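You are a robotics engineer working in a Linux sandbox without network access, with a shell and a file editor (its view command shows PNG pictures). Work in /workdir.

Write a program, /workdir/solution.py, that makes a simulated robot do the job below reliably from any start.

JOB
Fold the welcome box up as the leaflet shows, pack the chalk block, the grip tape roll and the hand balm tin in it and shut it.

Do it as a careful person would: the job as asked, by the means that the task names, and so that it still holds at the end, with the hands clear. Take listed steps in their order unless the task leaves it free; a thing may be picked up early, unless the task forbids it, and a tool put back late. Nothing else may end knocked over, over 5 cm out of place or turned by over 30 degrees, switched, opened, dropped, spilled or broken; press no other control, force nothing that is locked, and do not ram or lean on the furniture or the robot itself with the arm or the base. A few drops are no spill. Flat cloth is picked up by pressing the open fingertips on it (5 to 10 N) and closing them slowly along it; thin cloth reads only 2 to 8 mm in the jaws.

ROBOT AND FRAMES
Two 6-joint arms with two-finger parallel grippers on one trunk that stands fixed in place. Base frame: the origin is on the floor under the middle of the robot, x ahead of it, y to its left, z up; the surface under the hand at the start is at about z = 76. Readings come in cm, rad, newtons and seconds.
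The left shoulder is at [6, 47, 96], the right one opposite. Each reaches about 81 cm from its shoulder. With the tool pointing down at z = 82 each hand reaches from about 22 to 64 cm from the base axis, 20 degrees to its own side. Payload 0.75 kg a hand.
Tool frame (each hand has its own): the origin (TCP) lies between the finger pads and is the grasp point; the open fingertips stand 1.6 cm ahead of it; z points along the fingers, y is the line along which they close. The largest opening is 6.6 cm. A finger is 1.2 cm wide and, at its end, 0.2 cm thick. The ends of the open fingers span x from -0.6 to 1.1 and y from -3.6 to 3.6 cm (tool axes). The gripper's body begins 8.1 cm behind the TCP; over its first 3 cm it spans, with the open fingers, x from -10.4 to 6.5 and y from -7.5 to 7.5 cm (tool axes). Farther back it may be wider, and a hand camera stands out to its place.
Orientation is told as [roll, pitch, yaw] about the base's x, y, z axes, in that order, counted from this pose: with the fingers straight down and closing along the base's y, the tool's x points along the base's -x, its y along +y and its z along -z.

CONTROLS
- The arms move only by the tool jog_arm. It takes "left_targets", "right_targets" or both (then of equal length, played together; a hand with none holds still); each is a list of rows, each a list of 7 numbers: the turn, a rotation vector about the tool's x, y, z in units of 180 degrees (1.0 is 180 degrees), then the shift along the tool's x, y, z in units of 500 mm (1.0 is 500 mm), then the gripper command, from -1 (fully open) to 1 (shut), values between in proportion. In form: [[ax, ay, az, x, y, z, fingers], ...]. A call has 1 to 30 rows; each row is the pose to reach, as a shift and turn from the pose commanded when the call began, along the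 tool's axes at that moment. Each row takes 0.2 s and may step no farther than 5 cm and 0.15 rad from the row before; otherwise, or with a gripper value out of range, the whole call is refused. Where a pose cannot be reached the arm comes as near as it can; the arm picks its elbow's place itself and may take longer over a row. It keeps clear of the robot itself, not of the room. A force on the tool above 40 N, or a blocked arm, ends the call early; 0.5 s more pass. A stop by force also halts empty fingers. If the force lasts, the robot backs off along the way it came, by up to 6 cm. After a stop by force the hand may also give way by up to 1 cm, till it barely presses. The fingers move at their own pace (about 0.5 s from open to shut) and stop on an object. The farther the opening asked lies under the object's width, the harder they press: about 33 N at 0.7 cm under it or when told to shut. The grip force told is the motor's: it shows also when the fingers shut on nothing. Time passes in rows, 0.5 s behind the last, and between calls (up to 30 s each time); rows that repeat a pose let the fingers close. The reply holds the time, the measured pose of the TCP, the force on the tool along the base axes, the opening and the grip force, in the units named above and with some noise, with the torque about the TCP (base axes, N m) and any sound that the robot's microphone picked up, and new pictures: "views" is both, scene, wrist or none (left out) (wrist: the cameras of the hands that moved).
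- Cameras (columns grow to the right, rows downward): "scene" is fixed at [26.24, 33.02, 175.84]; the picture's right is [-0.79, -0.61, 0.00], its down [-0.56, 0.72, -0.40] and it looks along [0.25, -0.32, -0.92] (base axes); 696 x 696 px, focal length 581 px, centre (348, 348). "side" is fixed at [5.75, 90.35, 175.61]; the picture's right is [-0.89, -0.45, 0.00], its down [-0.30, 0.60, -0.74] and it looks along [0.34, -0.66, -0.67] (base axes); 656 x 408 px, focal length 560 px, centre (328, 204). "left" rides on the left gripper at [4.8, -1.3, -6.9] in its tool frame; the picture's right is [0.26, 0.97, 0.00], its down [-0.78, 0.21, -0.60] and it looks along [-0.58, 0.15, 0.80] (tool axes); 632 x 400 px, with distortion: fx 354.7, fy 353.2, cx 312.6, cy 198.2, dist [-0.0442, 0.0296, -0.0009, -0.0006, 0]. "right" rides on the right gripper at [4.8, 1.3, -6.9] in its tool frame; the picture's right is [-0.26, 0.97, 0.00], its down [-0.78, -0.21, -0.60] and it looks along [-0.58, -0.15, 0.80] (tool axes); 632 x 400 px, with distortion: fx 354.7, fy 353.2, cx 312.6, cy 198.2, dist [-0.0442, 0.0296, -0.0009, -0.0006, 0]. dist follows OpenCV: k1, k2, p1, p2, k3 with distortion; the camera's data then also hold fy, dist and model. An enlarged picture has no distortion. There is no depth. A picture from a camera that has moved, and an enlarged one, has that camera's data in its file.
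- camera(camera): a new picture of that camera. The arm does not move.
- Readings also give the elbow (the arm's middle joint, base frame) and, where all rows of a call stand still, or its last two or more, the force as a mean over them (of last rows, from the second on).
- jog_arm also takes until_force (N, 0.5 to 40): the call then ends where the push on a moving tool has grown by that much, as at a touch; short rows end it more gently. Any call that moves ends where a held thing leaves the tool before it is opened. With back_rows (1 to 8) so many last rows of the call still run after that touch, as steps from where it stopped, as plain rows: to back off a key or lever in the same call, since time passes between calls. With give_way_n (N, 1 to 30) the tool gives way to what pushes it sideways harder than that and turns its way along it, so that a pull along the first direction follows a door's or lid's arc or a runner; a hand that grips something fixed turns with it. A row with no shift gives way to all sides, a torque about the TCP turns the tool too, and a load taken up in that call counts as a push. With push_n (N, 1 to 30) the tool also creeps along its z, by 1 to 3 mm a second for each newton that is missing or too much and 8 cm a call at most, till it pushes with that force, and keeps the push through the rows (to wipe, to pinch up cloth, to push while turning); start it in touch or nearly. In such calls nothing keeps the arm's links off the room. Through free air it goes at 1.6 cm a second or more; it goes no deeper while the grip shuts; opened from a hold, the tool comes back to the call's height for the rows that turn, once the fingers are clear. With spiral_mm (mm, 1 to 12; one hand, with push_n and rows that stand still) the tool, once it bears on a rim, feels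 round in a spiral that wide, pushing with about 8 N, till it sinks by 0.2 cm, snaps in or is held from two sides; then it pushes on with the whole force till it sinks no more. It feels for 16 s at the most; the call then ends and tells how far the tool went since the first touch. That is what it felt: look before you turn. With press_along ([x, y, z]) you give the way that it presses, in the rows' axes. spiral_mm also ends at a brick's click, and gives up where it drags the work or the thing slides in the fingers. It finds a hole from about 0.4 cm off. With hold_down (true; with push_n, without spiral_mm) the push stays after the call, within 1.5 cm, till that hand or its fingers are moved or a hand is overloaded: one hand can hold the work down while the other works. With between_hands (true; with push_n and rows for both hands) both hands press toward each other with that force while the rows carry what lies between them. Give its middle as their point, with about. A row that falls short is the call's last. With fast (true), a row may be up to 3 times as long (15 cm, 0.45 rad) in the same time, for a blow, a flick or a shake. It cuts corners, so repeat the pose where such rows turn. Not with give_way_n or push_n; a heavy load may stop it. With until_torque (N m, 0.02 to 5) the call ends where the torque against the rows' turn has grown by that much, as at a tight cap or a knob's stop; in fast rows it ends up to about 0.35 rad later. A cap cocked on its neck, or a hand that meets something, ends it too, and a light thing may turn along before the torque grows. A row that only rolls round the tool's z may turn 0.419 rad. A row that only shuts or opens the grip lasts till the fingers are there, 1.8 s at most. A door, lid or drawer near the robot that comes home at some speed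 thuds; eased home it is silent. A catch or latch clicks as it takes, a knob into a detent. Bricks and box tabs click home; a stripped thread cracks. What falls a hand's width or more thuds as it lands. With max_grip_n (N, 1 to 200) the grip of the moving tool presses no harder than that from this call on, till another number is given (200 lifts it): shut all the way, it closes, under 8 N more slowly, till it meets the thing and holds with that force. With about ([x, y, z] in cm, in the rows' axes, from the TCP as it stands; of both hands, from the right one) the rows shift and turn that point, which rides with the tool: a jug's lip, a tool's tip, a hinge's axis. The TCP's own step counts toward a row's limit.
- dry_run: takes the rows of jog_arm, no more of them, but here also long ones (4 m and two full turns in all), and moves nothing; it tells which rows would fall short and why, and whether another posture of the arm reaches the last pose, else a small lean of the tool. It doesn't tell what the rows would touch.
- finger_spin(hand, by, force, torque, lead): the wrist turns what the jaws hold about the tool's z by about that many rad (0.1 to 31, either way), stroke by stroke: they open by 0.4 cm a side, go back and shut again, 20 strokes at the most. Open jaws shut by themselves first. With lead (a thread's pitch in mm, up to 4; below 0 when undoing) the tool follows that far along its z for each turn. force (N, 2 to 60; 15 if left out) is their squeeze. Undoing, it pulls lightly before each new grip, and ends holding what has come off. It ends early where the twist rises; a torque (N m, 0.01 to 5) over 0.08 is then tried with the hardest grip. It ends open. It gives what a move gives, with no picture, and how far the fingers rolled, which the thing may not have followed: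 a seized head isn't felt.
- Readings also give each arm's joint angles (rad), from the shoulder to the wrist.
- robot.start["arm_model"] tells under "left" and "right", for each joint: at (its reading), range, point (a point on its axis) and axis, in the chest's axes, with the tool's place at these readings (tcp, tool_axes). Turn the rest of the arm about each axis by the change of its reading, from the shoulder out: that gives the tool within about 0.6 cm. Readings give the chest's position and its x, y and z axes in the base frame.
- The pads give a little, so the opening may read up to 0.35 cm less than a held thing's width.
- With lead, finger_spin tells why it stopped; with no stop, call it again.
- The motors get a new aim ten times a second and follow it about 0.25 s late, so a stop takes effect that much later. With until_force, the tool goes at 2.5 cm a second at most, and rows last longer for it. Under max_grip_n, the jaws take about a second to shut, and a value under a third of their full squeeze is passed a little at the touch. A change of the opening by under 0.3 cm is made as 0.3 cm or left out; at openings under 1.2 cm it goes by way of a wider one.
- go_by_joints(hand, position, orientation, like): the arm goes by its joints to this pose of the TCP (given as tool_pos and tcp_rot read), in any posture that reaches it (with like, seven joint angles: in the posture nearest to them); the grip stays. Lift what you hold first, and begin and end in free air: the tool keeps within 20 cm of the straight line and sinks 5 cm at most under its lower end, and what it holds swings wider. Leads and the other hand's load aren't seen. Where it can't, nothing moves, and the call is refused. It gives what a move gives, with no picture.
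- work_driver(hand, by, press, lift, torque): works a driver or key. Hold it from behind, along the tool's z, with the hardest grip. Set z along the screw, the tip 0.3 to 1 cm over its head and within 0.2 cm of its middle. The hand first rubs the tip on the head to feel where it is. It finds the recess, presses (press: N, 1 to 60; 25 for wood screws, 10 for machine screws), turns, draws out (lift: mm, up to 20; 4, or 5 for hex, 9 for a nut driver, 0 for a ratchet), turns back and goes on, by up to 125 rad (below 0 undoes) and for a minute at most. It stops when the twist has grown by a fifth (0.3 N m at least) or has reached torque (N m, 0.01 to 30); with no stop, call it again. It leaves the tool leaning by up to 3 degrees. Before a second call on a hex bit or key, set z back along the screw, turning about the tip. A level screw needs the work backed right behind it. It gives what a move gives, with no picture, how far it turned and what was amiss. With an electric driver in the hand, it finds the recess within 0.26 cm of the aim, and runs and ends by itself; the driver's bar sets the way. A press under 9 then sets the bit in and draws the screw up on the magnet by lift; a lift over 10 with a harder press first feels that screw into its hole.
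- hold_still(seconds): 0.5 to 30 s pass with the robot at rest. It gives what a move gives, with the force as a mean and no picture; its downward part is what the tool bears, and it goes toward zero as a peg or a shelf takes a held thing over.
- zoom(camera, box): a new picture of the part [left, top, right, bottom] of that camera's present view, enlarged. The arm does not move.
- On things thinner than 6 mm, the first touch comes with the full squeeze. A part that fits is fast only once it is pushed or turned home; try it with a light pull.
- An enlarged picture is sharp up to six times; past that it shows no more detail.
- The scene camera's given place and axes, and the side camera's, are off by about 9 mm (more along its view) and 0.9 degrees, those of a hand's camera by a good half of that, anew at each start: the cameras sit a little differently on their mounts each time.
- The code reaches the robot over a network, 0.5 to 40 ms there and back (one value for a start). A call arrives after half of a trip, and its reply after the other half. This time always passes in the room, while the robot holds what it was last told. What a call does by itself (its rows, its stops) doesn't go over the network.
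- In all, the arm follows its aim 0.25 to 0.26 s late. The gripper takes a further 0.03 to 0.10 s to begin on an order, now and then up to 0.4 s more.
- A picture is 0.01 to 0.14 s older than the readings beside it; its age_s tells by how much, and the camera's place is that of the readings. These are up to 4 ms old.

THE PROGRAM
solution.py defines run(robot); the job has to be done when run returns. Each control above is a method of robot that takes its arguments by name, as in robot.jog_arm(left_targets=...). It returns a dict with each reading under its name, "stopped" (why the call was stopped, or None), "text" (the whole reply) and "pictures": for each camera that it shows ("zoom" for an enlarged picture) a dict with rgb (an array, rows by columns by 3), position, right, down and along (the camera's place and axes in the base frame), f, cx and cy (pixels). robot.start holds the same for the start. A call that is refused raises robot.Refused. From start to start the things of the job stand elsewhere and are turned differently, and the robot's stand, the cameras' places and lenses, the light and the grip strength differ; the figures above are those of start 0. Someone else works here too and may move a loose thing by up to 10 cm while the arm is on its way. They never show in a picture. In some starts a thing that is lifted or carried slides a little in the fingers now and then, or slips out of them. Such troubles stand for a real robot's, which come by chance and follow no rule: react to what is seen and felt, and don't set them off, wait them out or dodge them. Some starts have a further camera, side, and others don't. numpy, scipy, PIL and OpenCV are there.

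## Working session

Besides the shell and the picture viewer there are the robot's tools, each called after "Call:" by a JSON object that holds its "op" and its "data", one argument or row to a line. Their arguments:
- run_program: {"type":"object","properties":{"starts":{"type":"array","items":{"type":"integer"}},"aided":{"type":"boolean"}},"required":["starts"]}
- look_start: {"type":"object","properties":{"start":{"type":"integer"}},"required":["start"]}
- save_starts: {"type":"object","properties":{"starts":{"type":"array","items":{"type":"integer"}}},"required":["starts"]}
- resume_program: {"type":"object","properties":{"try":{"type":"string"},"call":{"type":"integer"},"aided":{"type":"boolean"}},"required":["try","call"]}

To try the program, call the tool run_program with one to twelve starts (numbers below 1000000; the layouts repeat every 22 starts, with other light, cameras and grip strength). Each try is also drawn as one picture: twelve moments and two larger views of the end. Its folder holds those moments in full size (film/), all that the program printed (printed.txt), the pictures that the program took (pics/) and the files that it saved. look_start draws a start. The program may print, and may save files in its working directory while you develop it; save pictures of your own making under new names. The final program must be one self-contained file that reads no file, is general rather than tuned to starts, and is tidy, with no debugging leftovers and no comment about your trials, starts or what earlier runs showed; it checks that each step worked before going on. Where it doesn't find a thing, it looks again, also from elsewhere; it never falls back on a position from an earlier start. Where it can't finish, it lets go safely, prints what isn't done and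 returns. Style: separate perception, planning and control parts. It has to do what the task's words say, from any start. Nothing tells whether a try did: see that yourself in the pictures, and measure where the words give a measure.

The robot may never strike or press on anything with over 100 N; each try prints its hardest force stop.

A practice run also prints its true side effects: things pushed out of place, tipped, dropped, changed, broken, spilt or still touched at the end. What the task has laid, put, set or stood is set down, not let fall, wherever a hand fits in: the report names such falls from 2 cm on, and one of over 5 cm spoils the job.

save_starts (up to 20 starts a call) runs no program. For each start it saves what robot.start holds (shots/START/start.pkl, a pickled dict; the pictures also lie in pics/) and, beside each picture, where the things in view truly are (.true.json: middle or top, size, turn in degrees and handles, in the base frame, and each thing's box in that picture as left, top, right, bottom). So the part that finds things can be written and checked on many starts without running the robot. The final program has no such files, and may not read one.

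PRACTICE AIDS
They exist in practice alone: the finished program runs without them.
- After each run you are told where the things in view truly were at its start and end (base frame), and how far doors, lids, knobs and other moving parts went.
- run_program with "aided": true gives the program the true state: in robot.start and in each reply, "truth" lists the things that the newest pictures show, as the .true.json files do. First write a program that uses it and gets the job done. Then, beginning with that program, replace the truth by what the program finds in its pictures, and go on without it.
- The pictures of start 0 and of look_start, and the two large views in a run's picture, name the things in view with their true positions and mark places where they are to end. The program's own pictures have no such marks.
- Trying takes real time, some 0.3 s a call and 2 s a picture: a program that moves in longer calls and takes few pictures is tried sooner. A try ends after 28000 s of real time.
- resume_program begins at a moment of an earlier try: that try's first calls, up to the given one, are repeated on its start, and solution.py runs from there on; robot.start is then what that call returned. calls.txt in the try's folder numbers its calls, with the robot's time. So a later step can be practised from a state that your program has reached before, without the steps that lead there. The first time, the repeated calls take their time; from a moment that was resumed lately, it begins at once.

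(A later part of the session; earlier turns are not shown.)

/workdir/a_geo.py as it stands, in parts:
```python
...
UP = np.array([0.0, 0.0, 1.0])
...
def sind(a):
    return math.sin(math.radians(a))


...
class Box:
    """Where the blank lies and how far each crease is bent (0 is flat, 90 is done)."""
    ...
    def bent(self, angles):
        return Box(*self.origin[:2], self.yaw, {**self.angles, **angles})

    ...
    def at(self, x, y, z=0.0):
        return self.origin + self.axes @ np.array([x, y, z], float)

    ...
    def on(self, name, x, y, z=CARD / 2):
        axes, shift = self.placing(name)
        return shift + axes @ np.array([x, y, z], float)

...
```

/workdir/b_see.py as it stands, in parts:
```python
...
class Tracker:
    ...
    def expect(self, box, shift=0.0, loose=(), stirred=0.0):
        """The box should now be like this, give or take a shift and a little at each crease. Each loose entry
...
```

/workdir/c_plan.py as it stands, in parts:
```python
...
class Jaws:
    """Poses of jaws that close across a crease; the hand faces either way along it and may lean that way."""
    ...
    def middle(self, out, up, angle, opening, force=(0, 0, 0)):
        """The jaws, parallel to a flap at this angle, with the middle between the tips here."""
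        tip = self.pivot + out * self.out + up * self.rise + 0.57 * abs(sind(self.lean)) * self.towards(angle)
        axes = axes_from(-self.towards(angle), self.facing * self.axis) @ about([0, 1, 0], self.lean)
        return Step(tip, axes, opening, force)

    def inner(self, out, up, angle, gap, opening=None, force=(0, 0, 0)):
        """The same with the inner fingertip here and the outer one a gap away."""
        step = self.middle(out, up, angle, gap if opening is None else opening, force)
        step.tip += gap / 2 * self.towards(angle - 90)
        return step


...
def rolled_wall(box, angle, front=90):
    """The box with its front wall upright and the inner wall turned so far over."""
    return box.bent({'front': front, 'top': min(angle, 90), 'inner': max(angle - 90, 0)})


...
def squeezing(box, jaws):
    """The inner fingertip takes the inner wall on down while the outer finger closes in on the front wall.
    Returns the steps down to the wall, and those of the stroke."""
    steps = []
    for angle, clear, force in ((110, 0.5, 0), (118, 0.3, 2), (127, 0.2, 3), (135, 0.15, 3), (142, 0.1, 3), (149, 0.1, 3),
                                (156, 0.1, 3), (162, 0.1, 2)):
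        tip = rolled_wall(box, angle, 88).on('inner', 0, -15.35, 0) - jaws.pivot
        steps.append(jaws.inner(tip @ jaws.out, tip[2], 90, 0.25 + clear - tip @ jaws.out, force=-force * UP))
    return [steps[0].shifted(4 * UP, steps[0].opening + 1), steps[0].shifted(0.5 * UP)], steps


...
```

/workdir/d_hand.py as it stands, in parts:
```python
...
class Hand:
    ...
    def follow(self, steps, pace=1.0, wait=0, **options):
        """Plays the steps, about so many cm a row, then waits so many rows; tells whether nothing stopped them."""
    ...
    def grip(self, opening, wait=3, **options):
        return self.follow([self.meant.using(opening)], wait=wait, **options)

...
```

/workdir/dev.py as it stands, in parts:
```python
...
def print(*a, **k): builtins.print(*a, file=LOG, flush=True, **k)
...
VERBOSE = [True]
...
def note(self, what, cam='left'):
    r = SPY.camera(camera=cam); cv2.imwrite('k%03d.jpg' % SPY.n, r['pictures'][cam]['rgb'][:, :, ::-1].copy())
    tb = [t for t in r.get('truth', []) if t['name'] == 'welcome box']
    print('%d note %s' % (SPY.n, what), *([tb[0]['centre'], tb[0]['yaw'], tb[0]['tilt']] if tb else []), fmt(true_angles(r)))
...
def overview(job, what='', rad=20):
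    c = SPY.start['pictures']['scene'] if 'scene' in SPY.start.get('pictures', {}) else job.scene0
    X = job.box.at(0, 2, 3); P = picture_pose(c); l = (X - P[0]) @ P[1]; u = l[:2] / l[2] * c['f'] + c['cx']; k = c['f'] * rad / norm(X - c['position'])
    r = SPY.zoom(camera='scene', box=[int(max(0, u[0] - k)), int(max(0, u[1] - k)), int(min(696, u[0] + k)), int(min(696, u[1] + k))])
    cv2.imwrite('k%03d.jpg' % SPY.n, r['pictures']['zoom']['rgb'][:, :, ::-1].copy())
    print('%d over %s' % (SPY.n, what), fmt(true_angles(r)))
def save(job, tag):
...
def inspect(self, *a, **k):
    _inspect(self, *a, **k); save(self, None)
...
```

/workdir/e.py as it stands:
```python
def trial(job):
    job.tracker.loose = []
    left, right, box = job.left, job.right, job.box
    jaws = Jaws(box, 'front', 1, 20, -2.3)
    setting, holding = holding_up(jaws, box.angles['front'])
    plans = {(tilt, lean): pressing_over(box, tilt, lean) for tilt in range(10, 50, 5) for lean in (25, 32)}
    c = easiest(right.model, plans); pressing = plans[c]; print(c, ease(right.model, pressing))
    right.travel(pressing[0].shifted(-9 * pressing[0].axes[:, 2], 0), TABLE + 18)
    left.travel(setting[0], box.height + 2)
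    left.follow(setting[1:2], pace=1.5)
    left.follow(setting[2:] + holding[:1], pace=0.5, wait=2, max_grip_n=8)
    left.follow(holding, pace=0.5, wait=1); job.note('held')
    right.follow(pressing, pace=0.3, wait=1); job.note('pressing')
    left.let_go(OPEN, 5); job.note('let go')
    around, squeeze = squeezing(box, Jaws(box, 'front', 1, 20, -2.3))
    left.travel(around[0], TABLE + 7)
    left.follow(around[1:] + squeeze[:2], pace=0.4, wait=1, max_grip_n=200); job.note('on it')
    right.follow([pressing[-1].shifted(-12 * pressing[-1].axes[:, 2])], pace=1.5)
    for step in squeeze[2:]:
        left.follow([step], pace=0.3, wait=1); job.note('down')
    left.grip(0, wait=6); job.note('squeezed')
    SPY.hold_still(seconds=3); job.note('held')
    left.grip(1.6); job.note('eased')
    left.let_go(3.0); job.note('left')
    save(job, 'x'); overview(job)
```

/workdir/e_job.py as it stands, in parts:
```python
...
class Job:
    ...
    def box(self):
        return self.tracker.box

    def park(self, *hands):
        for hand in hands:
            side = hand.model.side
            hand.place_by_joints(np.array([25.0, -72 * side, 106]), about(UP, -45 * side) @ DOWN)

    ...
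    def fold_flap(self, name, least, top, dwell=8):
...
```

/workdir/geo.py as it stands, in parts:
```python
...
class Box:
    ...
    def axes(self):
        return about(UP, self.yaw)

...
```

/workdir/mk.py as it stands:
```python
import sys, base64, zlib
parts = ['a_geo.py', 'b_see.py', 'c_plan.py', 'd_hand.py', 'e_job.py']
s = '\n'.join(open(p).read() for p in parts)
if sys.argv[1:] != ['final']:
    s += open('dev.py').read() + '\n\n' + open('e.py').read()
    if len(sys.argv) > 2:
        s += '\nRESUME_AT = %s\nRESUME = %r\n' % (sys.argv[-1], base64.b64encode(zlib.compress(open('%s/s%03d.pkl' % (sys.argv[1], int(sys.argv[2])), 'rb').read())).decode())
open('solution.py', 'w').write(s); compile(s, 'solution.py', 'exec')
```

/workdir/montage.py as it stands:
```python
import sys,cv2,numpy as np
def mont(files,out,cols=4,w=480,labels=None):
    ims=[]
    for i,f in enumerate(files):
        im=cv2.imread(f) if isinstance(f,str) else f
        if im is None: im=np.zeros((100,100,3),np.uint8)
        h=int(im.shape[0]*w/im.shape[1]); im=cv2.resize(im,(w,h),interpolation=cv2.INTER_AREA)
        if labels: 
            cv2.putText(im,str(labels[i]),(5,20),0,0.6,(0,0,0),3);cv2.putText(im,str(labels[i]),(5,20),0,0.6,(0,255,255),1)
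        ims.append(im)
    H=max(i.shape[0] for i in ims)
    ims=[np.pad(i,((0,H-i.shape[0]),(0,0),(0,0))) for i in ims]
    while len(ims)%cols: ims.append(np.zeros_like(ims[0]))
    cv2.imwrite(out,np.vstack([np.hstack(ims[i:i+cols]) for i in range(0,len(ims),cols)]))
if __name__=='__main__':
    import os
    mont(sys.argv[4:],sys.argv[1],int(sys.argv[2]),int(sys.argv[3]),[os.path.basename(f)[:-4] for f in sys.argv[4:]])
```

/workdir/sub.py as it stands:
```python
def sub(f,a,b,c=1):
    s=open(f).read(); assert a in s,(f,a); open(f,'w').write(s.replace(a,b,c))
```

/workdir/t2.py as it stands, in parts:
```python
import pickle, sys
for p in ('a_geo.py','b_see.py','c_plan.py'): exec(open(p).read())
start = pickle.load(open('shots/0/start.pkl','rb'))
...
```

```bash
cd /workdir && cat b_see.py; cat lg.sh; S='s/[rl]be=[0-9]* *//g' ./lg.sh 053
```

```text
# ----------------------------------------------------------------------------------------------
# Perception
# ----------------------------------------------------------------------------------------------

BLUE = 0.16


def sample(image, pixels, outside=0):
    return cv2.remap(image, pixels[..., 0].astype('f4'), pixels[..., 1].astype('f4'), cv2.INTER_LINEAR,
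                     borderMode=cv2.BORDER_CONSTANT, borderValue=outside)


def fill(mask, corners):
    cv2.fillPoly(mask, [np.round(np.asarray(corners) * 16).astype(np.int32)], 1, shift=4)
    return mask


class View:
    """A picture freed of distortion, with its blueness: blue less red, as it is and as a share of the two."""

    def __init__(self, picture):
        self.focal = np.array([picture['f'], picture.get('fy', picture['f'])])
        self.centre = np.array([picture['cx'], picture['cy']])
        self.given = picture_pose(picture)
        lens = np.vstack([np.c_[np.diag(self.focal), self.centre], [0, 0, 1]]), picture.get('dist', np.zeros(5))
        self.rgb = cv2.undistort(picture['rgb'], *lens)
        self.hidden = (cv2.undistort(np.full(self.rgb.shape[:2], 255, np.uint8), *lens) < 250).astype(np.uint8)
        smooth = cv2.GaussianBlur(self.rgb.astype('f4'), (0, 0), 0.7)
        self.excess = smooth[..., 2] - smooth[..., 0]
        self.blue = self.excess / (smooth[..., 2] + smooth[..., 0] + 12)
        rows, columns = np.indices(self.hidden.shape)
        self.rays = np.dstack([(np.dstack([columns, rows]) - self.centre) / self.focal, np.ones(rows.shape)])

    def project(self, pose, points):
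        local = (points - pose[0]) @ pose[1]
        return local[..., :2] / np.maximum(local[..., 2:], 0.1) * self.focal + self.centre

    def hide_fingers(self, pose, tool, opening):
        mask = np.zeros_like(self.hidden)
        corners = [(-0.35, 0, 1.65), (0.9, 0, 1.65), (-0.35, 0.25, 1.65), (0.9, 0.25, 1.65),
                   (-1.6, 0, -5.8), (2.2, 0, -5.8), (-1.6, 3.2, -5.8), (2.2, 3.2, -5.8)]
        for side in (-1, 1):
            points = np.array([(x, side * (opening / 2 + y), z) for x, y, z in corners]) @ tool[1].T + tool[0]
            fill(mask, cv2.convexHull(self.project(pose, points).astype('f4')))
        self.hidden |= cv2.dilate(mask, np.ones((9, 9), np.uint8))


def borders(name):
    """A panel's borders: the two ends, the way out of the panel, and whether the card is cut there."""
    outline = np.array(PANELS[name][3], float)
    creases = [PANELS[flap][1:3] for flap in FLAPS if name in (flap, PANELS[flap][0])]
    for a, b in zip(outline, np.roll(outline, -1, 0)):
        middle, way = (a + b) / 2, unit([b[1] - a[1], a[0] - b[0]])
        way = -way if within(outline, middle[None] + 0.02 * way)[0] else way
        yield a, b, way, not any(abs(way @ out) > 0.99 and abs((middle - at) @ out) < 0.1 for at, out in creases)


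def facets(name):
    """A panel's surfaces: corners, normal, and whether it is printed blue."""
    outline = PANELS[name][3]
    faces = [([(x, y, z) for x, y in outline], (0, 0, up), True) for z, up in ((0, -1), (CARD, 1))]
    faces += [([(*a, 0), (*b, 0), (*b, CARD), (*a, CARD)], (*way, 0), not cut) for a, b, way, cut in borders(name)]
    return [(np.array(corners, float), np.array(normal, float), printed) for corners, normal, printed in faces]


def border_points(name, step=0.4):
    """Rows of x, y, the way out of the panel, and whether the card is cut there."""
    rows = []
    for a, b, way, cut in borders(name):
        count = int((norm(b - a) - 0.4) / step) + 1 if norm(b - a) > 0.6 else 0
        rows += [(*((a + b) / 2 + unit(b - a) * step * (i - (count - 1) / 2)), *way, cut) for i in range(count)]
    return np.array(rows)


FACETS = {name: facets(name) for name in PANELS}
BORDER_POINTS = {name: border_points(name) for name in PANELS}


def in_front(corners, nearest=1.0):
    """The part of a polygon, given in a camera's frame, that lies before the camera."""
    kept = []
    for a, b in zip(corners, np.roll(corners, -1, 0)):
        if a[2] >= nearest:
            kept.append(a)
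        if (a[2] >= nearest) != (b[2] >= nearest):
            kept.append(a + (b - a) * (nearest - a[2]) / (b[2] - a[2]))
    return np.array(kept)


def paint(view, pose, box, names, canvas=None):
    """Draws panels over a canvas that holds, for each pixel, one over its depth and whether it is blue."""
    nearness, blue = [layer.copy() for layer in canvas] if canvas else np.zeros((2, *view.hidden.shape), 'f4')
    size = np.array(view.hidden.shape[::-1])
    for name in names:
        axes, shift = box.placing(name)
        axes, shift = pose[1].T @ axes, (shift - pose[0]) @ pose[1]
        for corners, normal, printed in FACETS[name]:
            corners, normal = corners @ axes.T + shift, axes @ normal
            offset = corners[0] @ normal
            corners = in_front(corners) if corners[:, 2].min() < 1 else corners
            if offset > -1e-3 or len(corners) < 3:
                continue
            pixels = corners[:, :2] / corners[:, 2:] * view.focal + view.centre
            low, high = np.clip([pixels.min(0), pixels.max(0) + 2], 0, size).astype(int)
            if (high > low).all():
                part = slice(low[1], high[1]), slice(low[0], high[0])
                near = np.clip(view.rays[part] @ normal / offset, 1 / corners[:, 2].max(), 1 / corners[:, 2].min())
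                drawn = (fill(np.zeros(near.shape, np.uint8), pixels - low) > 0) & (near > nearness[part])
                nearness[part][drawn], blue[part][drawn] = near[drawn], printed
    return nearness, blue


class Outline:
    """The points of the box's borders at which a camera should see blue end."""

    def __init__(self, view, pose, box, names):
        owners, flat, ways, senses = [], [], [], []
        for name in names:
            points, way, cut = np.split(BORDER_POINTS[name], [2, 4], 1)
            axes, shift = box.placing(name)
            eye = (pose[0] - shift) @ axes
            cut, end_shows, near = cut[:, 0] > 0, ((eye[:2] - points) * way).sum(1) > 0, CARD * (eye[2] > CARD / 2)
            for chosen, level, sense in ((cut | ~end_shows, near, 1), (~cut & end_shows, CARD - near, 1),
                                         (cut & end_shows, CARD - near, -1)):
                owners += [name] * chosen.sum()
                senses += [sense * (1 if near else -1)] * chosen.sum()
                flat.append(np.c_[points[chosen], np.full(chosen.sum(), level)])
                ways.append(np.c_[way[chosen], np.zeros(chosen.sum())])
        self.names, self.flat = np.array(owners), np.vstack(flat)
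        self.alongs = np.cross(np.vstack(ways), UP) * np.array(senses)[:, None]
        points, pixels, normals = self.drawn(view, pose, box)
        nearness, blue = paint(view, pose, box, PANELS)
        track = pixels[:, None] + np.array([-3.5, -1.8, 1.6, 2.4])[:, None] * normals[:, None]
        blue, depth = sample(blue, track), (points - pose[0]) @ pose[1][:, 2]
        keep = ((blue[:, :2] > 0.6).all(1) & (blue[:, 2:] < 0.4).all(1) & (depth > 3)
                & (sample(nearness, pixels[:, None])[:, 0] * (depth - 0.6) < 1))
        self.names, self.flat, self.alongs = self.names[keep], self.flat[keep], self.alongs[keep]

    def drawn(self, view, pose, box):
        """The points, their pixels and the ways in the picture in which the blue ends."""
        points, alongs = np.zeros_like(self.flat), np.zeros_like(self.flat)
        for name in set(self.names):
            mine, (axes, shift) = self.names == name, box.placing(name)
            points[mine], alongs[mine] = self.flat[mine] @ axes.T + shift, self.alongs[mine] @ axes.T
        pixels = view.project(pose, points)
        along = view.project(pose, points + 0.02 * alongs) - pixels
        return points, pixels, np.c_[along[:, 1], -along[:, 0]] / (np.linalg.norm(along, axis=1, keepdims=True) + 1e-9)


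def blue_ends(view, pixels, normals, radii):
    """How far along its normal from each pixel the blue ends, and whether it does within the radius."""
    steps = np.arange(-math.ceil(radii.max()) - 3, math.ceil(radii.max()) + 3.1, 0.5)
    track = pixels[:, None] + steps[None, :, None] * normals[:, None]
    excess, share, blocked = sample(view.excess, track), sample(view.blue, track), sample(view.hidden, track, 1) > 0
    fall, places = excess[:, 4:-8] - excess[:, 8:-4], steps[6:-6]
    likely = ((share[:, :-12] > BLUE) & (share[:, 10:-2] < 0.08) & ~blocked[:, :-12] & ~blocked[:, 12:]
              & (np.abs(places) <= radii[:, None]) & (fall > 3))
    strength = fall / np.maximum(excess[:, :-12] - excess[:, 10:-2], 6)
    score = likely * np.minimum(strength, 1) * np.exp(-(places / radii[:, None]) ** 2)
    rows, best = np.arange(len(pixels))[:, None], score.argmax(1)[:, None]
    near = np.clip(best + np.arange(-5, 6), 0, len(places) - 1)
    weights = np.maximum(fall[rows, near] - 0.5 * fall[rows, near].max(1, keepdims=True), 0) + 1e-6
    return (places[near] * weights).sum(1) / weights.sum(1), score.max(1) > 0


def likeliest_bend(view, pose, box, choices):
    """Of several settings of the same creases, the one whose drawing is most like the picture."""
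    moving = carried_by(choices[0])
    evidence = np.clip((view.blue - 0.08) / 0.1, -1, 1) * (1 - view.hidden)
    rest = paint(view, pose, box, [name for name in PANELS if name not in moving])
    return max(choices, key=lambda angles: (paint(view, pose, box.bent(angles), moving, rest)[1] * evidence).sum())


class TableMap:
    """A picture laid onto the table top as a grid."""

    CELL, CORNER, SHAPE = 0.5, np.array([10.0, -45.0]), (170, 250)
    PLACES = np.stack(np.indices(SHAPE), -1) * CELL + CORNER

    def __init__(self, view, pose, height=TABLE):
        self.eye = pose[0]
        pixels = view.project(pose, np.dstack([self.PLACES, np.full(self.SHAPE, height)]))
        self.rgb, self.seen = sample(view.rgb, pixels).astype('f4'), sample(view.hidden, pixels, 1) == 0
        self.blue = sample(view.blue, pixels) * self.seen

    @classmethod
    def stamp(cls, box, eye=None):
        """The cells round a box's origin that it covers, from above or as seen from an eye."""
        shape = np.zeros((131, 131), np.uint8)
        for name, (_, _, _, outline) in PANELS.items():
            corners = np.array([box.on(name, x, y) for x, y in outline])
            if eye is not None:
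                corners = eye + (corners - eye) * (eye[2] - TABLE) / np.maximum(eye[2] - corners[:, 2:], 2)
            fill(shape, ((corners - box.origin)[:, :2] / cls.CELL + 65)[:, ::-1])
        return shape

    def clutter(self, box):
        """From 0 to 1, how unlike the table round the box each cell looks."""
        tint = cv2.GaussianBlur(np.log(self.rgb + 8), (0, 0), 1)
        tint = np.dstack([tint[..., 0] - tint[..., 1], tint[..., 2] - tint[..., 1], 0.08 * tint[..., 1]])
        away = np.linalg.norm(self.PLACES - box.origin[:2], axis=2)
        card = cv2.dilate(((self.blue > BLUE) & (away < 33)).astype(np.uint8), np.ones((7, 7), np.uint8)) > 0
        unlike = np.linalg.norm(tint - np.median(tint[self.seen & ~card & (away < 22)], 0), axis=2)
        return np.where(self.seen, np.clip(unlike / 0.04 - 1, 0, 1) * ~card, 0.2).astype('f4')

    def find(self, box, turns, spread=np.inf):
        """The box, turned by one of these angles and shifted by about so much, that best explains the blue."""
        evidence = (self.blue > BLUE).astype('f4') - (self.blue < -0.06)
        strayed = 10 * (np.linalg.norm(self.PLACES - box.origin[:2], axis=2) / spread) ** 2
        best = -np.inf, box
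        for yaw in box.yaw + np.asarray(turns):
            shape = self.stamp(box.moved(*box.origin[:2], yaw), self.eye)
            rim = cv2.dilate(shape, np.ones((7, 7), np.uint8)) - shape
            score = cv2.filter2D(evidence, -1, shape.astype('f4') - rim, borderType=cv2.BORDER_CONSTANT) - strayed
            cell = np.unravel_index(score.argmax(), score.shape)
            if score[cell] > best[0]:
                best = score[cell], box.moved(*self.PLACES[cell], yaw)
        return best[1]


class Tracker:
    """One estimate, with its covariance, of the cameras' and the arms' errors and of the box."""

    PARTS = {'left': slice(0, 18), 'right': slice(18, 36), 'scene': slice(36, 42)}
    POSE, ANGLES, SIZE = slice(42, 45), slice(45, 45 + len(FLAPS)), 45 + len(FLAPS)

    def __init__(self, models, box):
        self.models = models
        joints, mount = [0.03, 0.02, 0.02, 0.06, 0.04, 0.04], [0.45] * 3 + [0.007] * 3
        spread = (joints + [0.01, 0.01, 0.3, 0.005, 0.005, 1e-4] + mount + joints + [0.5, 0.5, 0.3, 0.005, 0.005, 0.01]
                  + mount + [0.9] * 3 + [0.015] * 3 + [2.0, 2.0, 4.0] + [0.05] * len(FLAPS))
        self.state, self.cover = self.holding(np.zeros(self.SIZE), box), np.diag(np.square(spread))
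        self.support, self.strayed, self.loose = {}, 0.0, []

    @property
    def box(self):
        return self.box_of(self.state)

    def box_of(self, state):
        return Box(*state[self.POSE], dict(zip(FLAPS, state[self.ANGLES])))

    def holding(self, state, box):
        return np.r_[state[:self.POSE.start], box.origin[:2], box.yaw, [box.angles[name] for name in FLAPS]]

    def doubt(self, name):
        i = self.ANGLES.start + FLAPS.index(name)
        return math.sqrt(self.cover[i, i])

    def expect(self, box, shift=0.0, loose=(), stirred=0.0):
        """The box should now be like this, give or take a shift and a little at each crease. Each loose entry
        names creases that bend together, and the least and the most that they may stand at."""
        self.state, self.strayed = self.holding(self.state, box), math.hypot(self.strayed, shift)
        self.loose += [entry for entry in loose if entry not in self.loose]
        unknown = [name for names, _, _ in loose for name in names]
        more = [10 if name in unknown else stirred if box.angles[name] > 3 else stirred / 5 for name in FLAPS]
        self.cover += np.diag(np.square([0.0] * self.POSE.start + [shift, shift, 3 * shift] + more))

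    def view_of(self, camera, picture, reply=None):
        """A picture, ready for use, with the joints at which a hand's camera took it."""
        view = View(picture)
        view.camera, view.joints = camera, None
        if camera in self.models:
            view.joints = self.models[camera].picture_joints(picture, reply)
            view.hide_fingers(self.pose_of(view), self.models[camera].tool(view.joints), reply[camera + '_grip_width'])
        return view

    def pose_of(self, view, state=None):
        """Where the camera truly stood; a longer state ends with a wobble of this one picture."""
        state = self.state if state is None else state
        error = state[self.PARTS[view.camera]]
        if view.joints is None:
            place, axes = view.given[0] + error[:3], turn(error[3:]) @ view.given[1]
        else:
            place, axes = self.models[view.camera].camera(view.joints, error)
        wobble = state[self.SIZE:] if len(state) > self.SIZE else np.zeros(6)
        return place + wobble[:3], turn(wobble[3:]) @ axes

    def slopes(self, view, state, names, points, normals):
        """How far each point moves along its normal in the picture for a change of each part of the state."""
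        box, pose = self.box_of(state), self.pose_of(view, state)
        local = (points - pose[0]) @ pose[1]
        depth = np.maximum(local[:, 2:], 0.1)
        pull = np.c_[normals, -(normals * local[:, :2]).sum(1, keepdims=True) / depth] * view.focal[0] / depth
        pull = pull @ pose[1].T
        by_camera = -np.c_[pull, np.cross(points - pose[0], pull)]
        slopes = np.zeros((len(points), self.SIZE + 6))
        slopes[:, self.SIZE:] = by_camera
        for i in range(self.PARTS[view.camera].start, self.PARTS[view.camera].stop):
            place, axes = self.pose_of(view, state + 1e-4 * (np.arange(len(state)) == i))
            small = axes @ pose[1].T
            slopes[:, i] = by_camera @ np.r_[place - pose[0], small[2, 1], small[0, 2], small[1, 0]] / 1e-4
        slopes[:, self.POSE] = np.c_[pull[:, :2], np.radians(np.cross(points - box.origin, pull)[:, 2])]
        for i, flap in enumerate(FLAPS, self.ANGLES.start):
            carried = np.isin(names, carried_by([flap]))
            pivot, axis, _ = box.crease(flap)
            slopes[carried, i] = np.radians(np.cross(points[carried] - pivot, pull[carried]) @ axis)
        return slopes

    def fit(self, view, guess, names, radii):
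        """Draws the estimate, from a guess, onto these panels' borders, seeking them within ever fewer pixels."""
        prior, state = np.r_[guess[:self.SIZE], np.zeros(6)], np.r_[guess, np.zeros(6)][:self.SIZE + 6]
        prior[:self.POSE.start] = self.state[:self.POSE.start]
        cover = np.diag(np.r_[np.zeros(self.SIZE), [0.03 ** 2] * 3, [0.0015 ** 2] * 3])
        cover[:self.SIZE, :self.SIZE] = self.cover
        known = np.linalg.inv(cover)
        for i, widest in enumerate(radii):
            pose, box = self.pose_of(view, state), self.box_of(state)
            if i % 2 == 0:
                outline = Outline(view, pose, box, names)
            if not len(outline.names):
                return state, self.cover, {}
            points, pixels, normals = outline.drawn(view, pose, box)
            slopes = self.slopes(view, state, outline.names, points, normals)
            radius = np.minimum(3 + 3 * np.sqrt(((slopes @ cover) * slopes).sum(1)), widest)
            offsets, found = blue_ends(view, pixels, normals, radius)
            scale, change = np.maximum(radius / 5, 0.7), np.zeros(len(state))
            for _ in range(5):
                weights = found / (4 * (scale ** 2 + (offsets - slopes @ change) ** 2))
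                system = known + slopes.T @ (slopes * weights[:, None])
                change = np.linalg.solve(system, slopes.T @ (weights * offsets) - known @ (state - prior))
            state = state + change
        shown = (sample(view.hidden, np.stack([pixels - 4 * normals, pixels + 4 * normals], 1), 1) == 0).all(1)
        met = shown & found & (np.abs(offsets - slopes @ change) < 1.5)
        self.drawing = pixels, shown, met
        return state, np.linalg.inv(system)[:self.SIZE, :self.SIZE], {
            name: np.array([met[outline.names == name].sum(), shown[outline.names == name].sum()]) for name in PANELS}

    def observe(self, view):
        """Takes a picture in if the estimate can be made to explain it, loose creases included; tells whether."""
        guess, radii = self.state, (45, 32, 22, 14, 9, 6, 4, 3)
        if self.strayed > 0.7:
            turns = np.arange(-1, 1.01, 0.1) * 9 * self.strayed
            guess = self.holding(guess, TableMap(view, self.pose_of(view)).find(self.box, turns, self.strayed))
        if self.loose:
            moving = carried_by([name for names, _, _ in self.loose for name in names])
            guess, radii = self.fit(view, guess, [name for name in PANELS if name not in moving], radii)[0], radii[4:]
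            ranges = [np.arange(least, most + 1, 2.5 * len(self.loose) / len(names)) for names, least, most in self.loose]
            choices = [{name: angle for (names, _, _), angle in zip(self.loose, angles) for name in names}
                       for angles in itertools.product(*ranges)]
            box = self.box_of(guess)
            guess[:self.SIZE] = self.holding(guess, box.bent(likeliest_bend(view, self.pose_of(view, guess), box, choices)))
        state, cover, self.support = self.fit(view, guess, list(PANELS), radii)
        if not self.borne_out(PANELS, 30) or not all(self.borne_out(carried_by(names), 6) for names, _, _ in self.loose):
            return False
        self.state, self.cover, self.strayed, self.loose = state[:self.SIZE], cover, 0.0, []
        for hand, model in self.models.items():
            model.error = self.state[self.PARTS[hand]].copy()
        return True

    def borne_out(self, names, least):
        """Whether the last picture showed these panels' borders where the estimate has them."""
        met, shown = sum((self.support.get(name, 0) for name in names), np.zeros(2))
        return met >= max(least, 0.55 * shown)
#!/bin/bash
# lg.sh RUN [START] : compact log
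cut -c1-${W:-190} runs/$1_start${2:-0}/log.txt | sed "${S:-s/zzz//}"
(45, 32) 0.21713383536824918
   318 l lag [-0.01 -0.    0.02] F [2.0, -2.7, 4.4] w 6.59 gf 0.1
   319 l lag [ 0.01  0.15 -0.03] F [-16.4, 13.1, 26.6] w 6.12 gf 1.6
   320 l lag [ 0.01 -0.02  0.01] F [-2.7, 0.0, 27.9] w 5.36 gf 4.5
321 note held [39.6, 22.0, 76.1] 5.0 0 rfe=100 top=72 front=85 rs=80 lfe=102 ls=79 
   323 r lag [-0.13 -0.16 -0.61] F [-3.2, -12.7, 11.8] w 0.0 gf 23.0
324 note pressing [39.6, 22.0, 76.1] 5.0 0 inner=18 rfe=90 lfe=90 top=98 front=87 ls=90 rs=90 
   325 l lag [-0.26 -0.05 -0.07] F [12.0, -5.8, -7.8] w 6.59 gf 0.0
   326 l lag [ 0.06  0.05 -0.04] F [-1.3, -0.1, -7.7] w 6.59 gf 0.1
327 note let go [39.5, 22.1, 76.1] 5.0 0 lfe=90 ls=90 inner=18 top=98 rs=90 front=87 rfe=90 
   329 l lag [-0.04 -0.01 -0.03] F [2.0, -1.8, 8.5] w 4.0 gf 0.0
330 note on it [39.5, 22.1, 76.1] 5.0 0 top=98 inner=18 lfe=89 rfe=89 front=87 ls=90 rs=90 
   331 r lag [0.06 0.1  0.1 ] F [5.6, 14.9, -5.8] w 0.0 gf 23.7
   332 l lag [-0.04 -0.13 -0.12] F [-16.2, 9.4, 6.9] w 3.67 gf 0.8
333 note down [39.5, 22.0, 76.1] 6.0 0 top=98 inner=28 rfe=90 front=88 rs=90 lfe=90 ls=90 
   334 l lag [ 0.09 -0.24  0.02] F [-12.8, 8.0, 8.1] w 3.2 gf 5.4
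335 note down [39.6, 21.9, 76.1] 6.0 0 top=98 inner=35 rfe=90 front=88 rs=90 lfe=90 ls=90 
   336 l lag [ 0.07 -0.19  0.18] F [-9.8, 6.1, 9.2] w 3.1 gf 1.2
337 note down [39.6, 21.9, 76.1] 6.0 0 inner=38 top=98 rfe=90 front=88 rs=90 lfe=90 ls=90 
  >> 338 stopped in row 2 (left hand): the held thing left the tool; the commanded pose is now the measured one
   338 l lag [0. 0. 0.] F [5.2, -2.0, 1.7] w 2.63 gf 1.8
339 note down [39.7, 22.0, 76.1] 5.0 0 top=98 inner=47 rfe=90 front=88 rs=90 lfe=90 ls=90 
  >> 340 stopped in row 4 (left hand): the held thing left the tool; the commanded pose is now the measured one
   340 l lag [0. 0. 0.] F [5.4, -2.3, 0.8] w 2.41 gf 2.3
341 note down [39.7, 22.0, 76.1] 5.0 0 rfe=90 inner=55 front=88 top=98 rs=90 lfe=90 ls=90 
   342 l lag [0.08 0.03 0.01] F [-15.4, 11.3, 10.3] w 2.16 gf 5.2
343 note down [39.7, 22.0, 76.1] 5.0 0 rfe=90 inner=59 front=88 top=98 rs=90 lfe=90 ls=90 
   344 l lag [0.09 0.01 0.01] F [-9.8, 7.4, 10.7] w 2.05 gf 30.2
345 note squeezed [39.7, 22.0, 76.1] 5.0 0 rfe=90 inner=61 front=88 top=97 rs=90 lfe=90 ls=90 
347 note held [39.7, 22.0, 76.1] 5.0 0 rfe=90 inner=62 front=88 top=97 rs=90 lfe=90 ls=90 
   348 l lag [ 0.09 -0.01 -0.  ] F [6.2, -3.9, 1.0] w 2.05 gf 20.1
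349 note eased [39.7, 22.0, 76.1] 5.0 0 rfe=90 inner=62 front=88 top=96 rs=90 lfe=90 ls=90 
   350 l lag [-0.02  0.09 -0.16] F [-0.5, 1.9, -5.2] w 3.06 gf 0.6
   351 l lag [-0.1   0.09 -0.71] F [-14.7, 9.1, -1.6] w 3.02 gf 0.1
352 note left [41.0, 21.7, 76.2] 7.0 0 inner=32 rfe=85 top=82 front=52 rs=87 lfe=85 ls=87 
== SAVED 352 x
353 over  inner=32 rfe=85 top=82 front=52 rs=87 lfe=85 ls=87 
```

```bash
cd /workdir && ls runs/053_start0 runs/053_start0/film; ls start0 start0/pics; ls v | head -30
```

```text
runs/053_start0:
calls.txt
film
film.png
k321.jpg
k324.jpg
k327.jpg
k330.jpg
k333.jpg
k335.jpg
k337.jpg
k339.jpg
k341.jpg
k343.jpg
k345.jpg
k347.jpg
k349.jpg
k352.jpg
k353.jpg
log.pkl
log.txt
pics
printed.txt
s352.pkl
solution.py

runs/053_start0/film:
00_835s.png
01_835s.png
02_835s.png
03_879s.png
04_879s.png
05_879s.png
06_879s.png
07_879s.png
08_879s.png
09_898s.png
10_898s.png
11_898s.png
start0:
pics

start0/pics:
000_left.json
000_left.png
000_right.json
000_right.png
000_scene.json
000_scene.png
000_side.json
000_side.png
a.png
b.png
f00.png
f01.png
f02.png
f03.png
f04.png
f05.png
f06.png
f07.png
f08.png
f09.png
f10.png
f11.png
f12.png
f13.png
f14.png
f15.png
f16.png
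f17.png
f18.png
f19.png
f20.png
f21.png
f22.png
m.jpg
m.png
rect.png
res15.pkl
res16.pkl
```

```bash
cd /workdir && python3 montage.py v/a.jpg 3 520 runs/053_start0/k330.jpg runs/053_start0/k339.jpg runs/053_start0/k343.jpg runs/053_start0/k345.jpg runs/053_start0/k349.jpg runs/053_start0/k353.jpg
```

```text
(no output)
```

View /workdir/v/a.jpg

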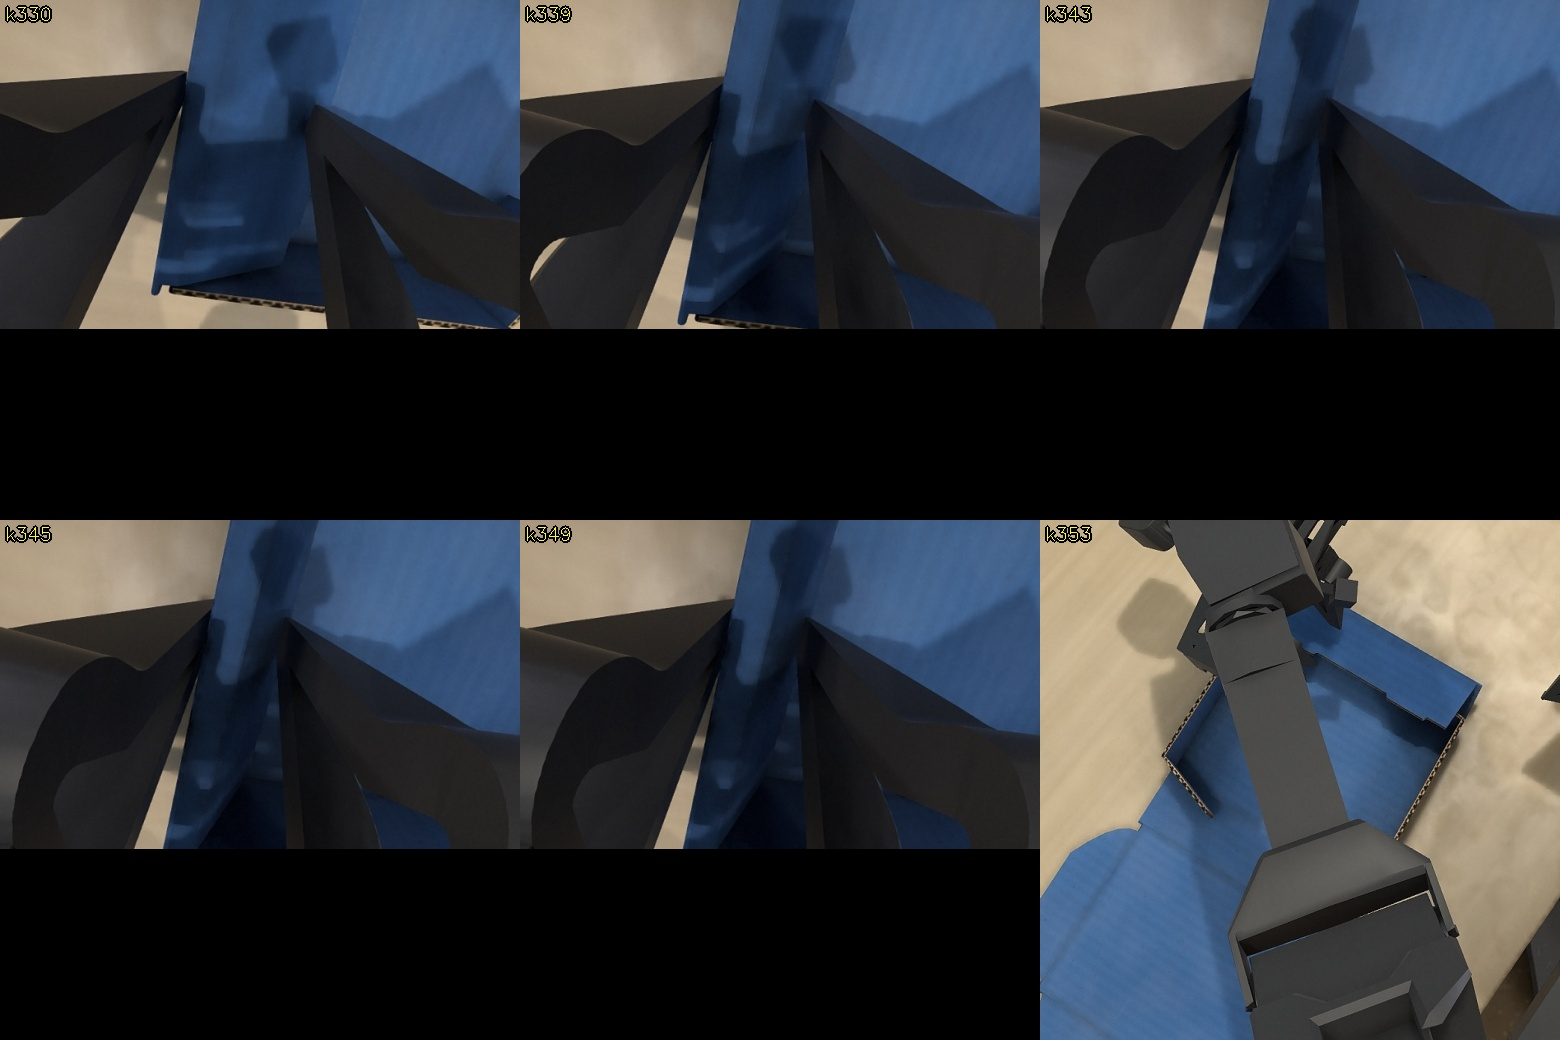

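```bash
cd /workdir
python3 - <<'E'
from sub import sub
sub('c_plan.py','''    for angle, clear, force in ((110, 0.5, 0), (118, 0.3, 2), (127, 0.2, 3), (135, 0.15, 3), (142, 0.1, 3), (149, 0.1, 3),
                                (156, 0.1, 3), (162, 0.1, 2)):
        tip = rolled_wall(box, angle, 88).on('inner', 0, -15.35, 0) - jaws.pivot
        steps.append(jaws.inner(tip @ jaws.out, tip[2], 90, 0.25 + clear - tip @ jaws.out, force=-force * UP))
''','''    for angle, place, clear, force in ((110, 15.35, 0.5, 0), (118, 15.35, 0.3, 2), (127, 15.35, 0.2, 3), (136, 15.35, 0.15, 3),
                                       (145, 15.5, 0.1, 3), (147, 16.2, 0.1, 3)):
        tip = rolled_wall(box, angle, 88).on('inner', 0, -place, 0) - jaws.pivot
        steps.append(jaws.inner(tip @ jaws.out, tip[2], 90, 0.25 + clear - tip @ jaws.out, force=-force * UP))
    steps.append(jaws.inner(tip @ jaws.out, 0.25, 90, steps[-1].opening))
''')
sub('e.py','''    left.grip(0, wait=6); job.note('squeezed')
    SPY.hold_still(seconds=3); job.note('held')
''','''    save(job, 'floor')
    left.grip(0, wait=6); job.note('squeezed')
    for roll in (6, 0, 6, 0, -4, 0):
        g = left.gap
        left.follow([jaws.middle(0.2 - g / 2, 0.25 + g / 2 * sind(max(roll, 0)), 90 - roll, 0)], pace=0.3, wait=2); job.note('roll %d' % roll)
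    SPY.hold_still(seconds=3); job.note('held')
''')
E
python3 - <<'E'
exec(open('/workdir/a_geo.py').read()); exec(open('/workdir/b_see.py').read()); exec(open('/workdir/c_plan.py').read())
j=Jaws(Box(40,22,0),'front',1,20,-2.3)
for a in (84,90,96): print(a, j.middle(0,0,a,0).axes[:,2], j.out)
E
```

```text
84 [-0.34202014  0.09822463 -0.93454489] [ 0. -1.  0.]
90 [-3.42020143e-01  5.75395780e-17 -9.39692621e-01] [ 0. -1.  0.]
96 [-0.34202014 -0.09822463 -0.93454489] [ 0. -1.  0.]
```

```bash
cd /workdir && python3 mk.py runs/045_start0 315
```

```text
(no output)
```

Call:
{"op": "resume_program", "data": {
  "try": "045_start0",
  "call": 315,
  "aided": true
}}

```text
start 0: the program ran to its end; ended at 907 s after 48 calls; force stops 0; side effects: none; picture: runs/054_start0/film.png
truly, at the start (base frame, cm): welcome box middle [43.4, 12.1, 76.1], turned -54.0 degrees; chalk block middle [54.4, -19.2, 78.3], turned 165.0 degrees; welcome box inside top [43.6, 12.2, 76.3], turned -54.0 degrees; grip tape roll middle [45.9, -16.3, 78.1], turned 161.0 degrees; hand balm tin middle [37.3, -13.4, 78.1], turned 161.0 degrees; welcome box left front ear middle [29.4, 15.1, 76.1], turned to -0.0 degrees (shut 90.0, open 0.0); welcome box inner wall middle [31.9, 3.6, 76.1], turned to 0.0 degrees (shut 90.0, open 0.0); welcome box wall top middle [33.9, 5.1, 76.1], turned to 0.0 degrees (shut 90.0, open 0.0); goods board middle [45.9, -16.3, 76.4], turned 161.0 degrees; welcome box front wall middle [35.9, 6.6, 76.1], turned to -0.0 degrees (shut 90.0, open 0.0); welcome box right front ear middle [42.1, -2.3, 76.1], turned to -0.0 degrees (shut 90.0, open 0.0); welcome box left side middle [37.0, 20.8, 76.1], turned to 0.0 degrees (shut 90.0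, open 0.0); table box left latch middle [58.7, -32.7, 87.9], turned to 148.0 degrees (shut 0.0, open 150.0); welcome box right side middle [49.8, 3.4, 76.1], turned to -0.0 degrees (shut 90.0, open 0.0); welcome box left back ear middle [44.5, 26.3, 76.1], turned to 0.0 degrees (shut 90.0, open 0.0); welcome box back wall middle [51.0, 17.6, 76.1], turned to -0.0 degrees (shut 90.0, open 0.0)
truly, at the end (base frame, cm): welcome box middle [39.7, 22.2, 76.2], turned 5.0 degrees; chalk block middle [54.4, -19.2, 78.3], turned 165.0 degrees; welcome box inside top [39.6, 22.3, 76.3], turned 5.0 degrees; grip tape roll middle [45.9, -16.3, 78.1], turned 161.0 degrees; hand balm tin middle [37.3, -13.4, 78.1], turned 161.0 degrees; welcome box right front ear middle [46.3, 15.9, 78.4], turned to 89.5 degrees (shut 90.0, open 0.0); welcome box wall top middle [40.3, 15.3, 80.5], turned to 83.7 degrees (shut 90.0, open 0.0); welcome box inner wall middle [40.3, 15.7, 78.4], turned to 95.3 degrees (shut 90.0, open 0.0); welcome box front wall middle [40.3, 15.0, 78.3], turned to 89.3 degrees (shut 90.0, open 0.0); welcome box right side middle [48.3, 23.0, 78.3], turned to 88.9 degrees (shut 90.0, open 0.0); welcome box left front ear middle [34.3, 14.8, 78.4], turned to 89.5 degrees (shut 90.0, open 0.0); welcome box right back ear middle [45.3, 30.3, 78.3], turned to 71.1 degrees (shut 90.0, open 0.0); welcome box left side middle [31.0, 21.4, 78.3], turned to 88.8 degrees (shut 90.0, open 0.0); welcome box back wall middle [38.8, 31.4, 76.2], turned to -0.1 degrees (shut 90.0, open 0.0); welcome box left back ear middle [32.6, 29.1, 78.3], turned to 71.4 degrees (shut 90.0, open 0.0); welcome box lid middle [38.0, 40.2, 76.1], turned to 0.1 degrees (shut 90.0, open 0.0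)
truly, parts that move: welcome box left front ear turns from 90 (shut) to 0 (open) degrees: -0 at the start, -0 to 103.9 on the way, 89.5 at the end; welcome box inner wall turns from 90 (shut) to 0 (open) degrees: 0 at the start, -0.4 to 104.6 on the way, 95.3 at the end; welcome box wall top turns from 90 (shut) to 0 (open) degrees: 0 at the start, 0 to 98.6 on the way, 83.7 at the end; welcome box front wall turns from 90 (shut) to 0 (open) degrees: -0 at the start, -0 to 90.6 on the way, 89.3 at the end; welcome box right front ear turns from 90 (shut) to 0 (open) degrees: -0 at the start, -0 to 102.6 on the way, 89.5 at the end; welcome box left side turns from 90 (shut) to 0 (open) degrees: 0 at the start, 0 to 90.4 on the way, 88.8 at the end; table box left latch turns from 0 (shut) to 150 (open) degrees: 148 at the start, 148 to 148 on the way, 148 at the end; welcome box right side turns from 90 (shut) to 0 (open) degrees: -0 at the start, -0 to 90.4 on the way, 88.9 at the end
```

```bash
cd /workdir && S='s/[rl]be=[0-9]* *//g' ./lg.sh 054 | tail -n +12
```

```text
330 note on it [39.5, 22.1, 76.1] 5.0 0 top=99 inner=18 lfe=89 rfe=89 front=87 ls=90 rs=90 
   331 r lag [0.04 0.1  0.08] F [4.3, 13.9, -6.7] w 0.0 gf 23.0
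   332 l lag [-0.05 -0.1   0.01] F [-7.9, 5.6, 8.9] w 3.67 gf 0.6
333 note down [39.6, 21.9, 76.1] 6.0 0 inner=26 top=98 rfe=90 front=88 rs=90 lfe=90 ls=90 
   334 l lag [ 0.1  -0.22  0.01] F [-10.9, 6.3, 7.8] w 3.2 gf 2.2
335 note down [39.7, 21.9, 76.1] 5.0 0 inner=36 top=98 rfe=90 front=88 rs=90 lfe=90 ls=90 
  >> 336 stopped in row 3 (left hand): the held thing left the tool; the commanded pose is now the measured one
   336 l lag [0. 0. 0.] F [4.9, -2.4, 2.1] w 2.92 gf 0.8
337 note down [39.7, 21.9, 76.1] 5.0 0 inner=44 top=98 rfe=90 front=88 rs=90 lfe=90 ls=90 
   338 l lag [-0.18  0.04 -0.4 ] F [0.6, -2.3, 8.3] w 3.42 gf 2.6
339 note down [39.6, 22.0, 76.1] 5.0 0 inner=44 rfe=90 front=88 top=98 rs=90 lfe=90 ls=90 
   340 l lag [-0.19 -0.01  0.11] F [-0.6, 0.2, 7.8] w 3.38 gf 2.8
341 note down [39.6, 22.0, 76.1] 5.0 0 inner=45 rfe=90 front=88 top=98 rs=90 lfe=90 ls=90 
== SAVED 341 floor
   342 l lag [-0.17 -0.02 -0.02] F [-7.3, 3.5, 5.6] w 2.23 gf 26.9
343 note squeezed [39.5, 22.5, 76.1] 5.0 0 inner=69 rfe=90 front=88 top=92 rs=90 lfe=90 ls=90 
   344 l lag [-0.08  0.01 -0.14] F [-10.4, 7.7, 3.4] w 0.83 gf 29.9
345 note roll 6 [39.6, 22.8, 76.9] 5.0 6 front=90 inner=104 rfe=90 top=76 lfe=90 rs=89 ls=89 back=-2 
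   346 l lag [-0.04  0.14 -0.08] F [15.6, -11.8, -3.8] w 0.83 gf 30.1
347 note roll 0 [39.7, 22.2, 76.2] 5.0 0 front=90 inner=104 rfe=90 top=77 lfe=90 rs=89 ls=89 
   348 l lag [-0.05 -0.02 -0.06] F [-16.1, 11.6, 4.2] w 0.83 gf 30.1
349 note roll 6 [39.7, 22.1, 76.9] 5.0 6 front=90 inner=104 rfe=90 top=77 lfe=90 rs=89 ls=89 
   350 l lag [-0.16  0.03 -0.07] F [16.0, -12.4, -4.5] w 0.83 gf 29.7
351 note roll 0 [39.6, 22.1, 76.2] 5.0 0 front=90 inner=104 rfe=90 top=77 lfe=90 rs=89 ls=89 
   352 l lag [-0.1   0.02  0.11] F [15.1, -10.7, -1.3] w 0.86 gf 31.0
353 note roll -4 [39.6, 22.1, 76.2] 5.0 1 front=91 inner=102 rfe=90 top=79 lfe=90 rs=89 ls=89 
   354 l lag [-0.03  0.02 -0.05] F [-12.5, 8.6, 4.9] w 0.83 gf 29.6
355 note roll 0 [39.7, 22.1, 76.2] 5.0 0 front=90 inner=102 rfe=90 top=79 lfe=90 rs=89 ls=89 
357 note held [39.7, 22.1, 76.2] 5.0 0 front=90 inner=102 rfe=90 top=79 lfe=90 rs=89 ls=89 
  >> 358 heard: click, click
   358 l lag [-0.01 -0.05 -0.05] F [3.4, -2.3, 0.1] w 1.62 gf 0.1
359 note eased [39.7, 22.2, 76.2] 5.0 0 front=89 inner=95 rfe=90 top=84 lfe=90 rs=89 ls=89 
   360 l lag [-0.07 -0.06 -0.02] F [6.3, -4.5, -6.3] w 3.02 gf 0.1
   361 l lag [-0.13  0.29 -0.71] F [-7.1, 4.6, -4.8] w 3.02 gf 0.1
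362 note left [39.7, 22.2, 76.2] 5.0 0 rfe=90 top=84 inner=95 front=89 rs=89 lfe=90 ls=89 
== SAVED 362 x
363 over  rfe=90 top=84 inner=95 front=89 rs=89 lfe=90 ls=89 
```

```bash
cd /workdir
cp e.py e_roll.py
cat > e.py <<'E'
def trial(job):
    VERBOSE[0] = False
    job.tracker.loose = []
    job.park(job.right)
    job.tracker.expect(job.box.bent({'front': 89.5, 'top': 85, 'inner': 95, 'left side': 89, 'right side': 89, 'left front ear': 90, 'right front ear': 90}), 0.5, stirred=2.0)
    job.inspect(job.box.at(0, 8))
    job.fold_flap('right wing', 80, 146); save(job, 'rw')
    job.fold_flap('left wing', 80, 146); save(job, 'lw')
    job.fold_flap('flap', 55, 115, dwell=0); save(job, 'flap')
    overview(job, rad=28)
E
python3 mk.py runs/054_start0 362 363
```

```text
(no output)
```

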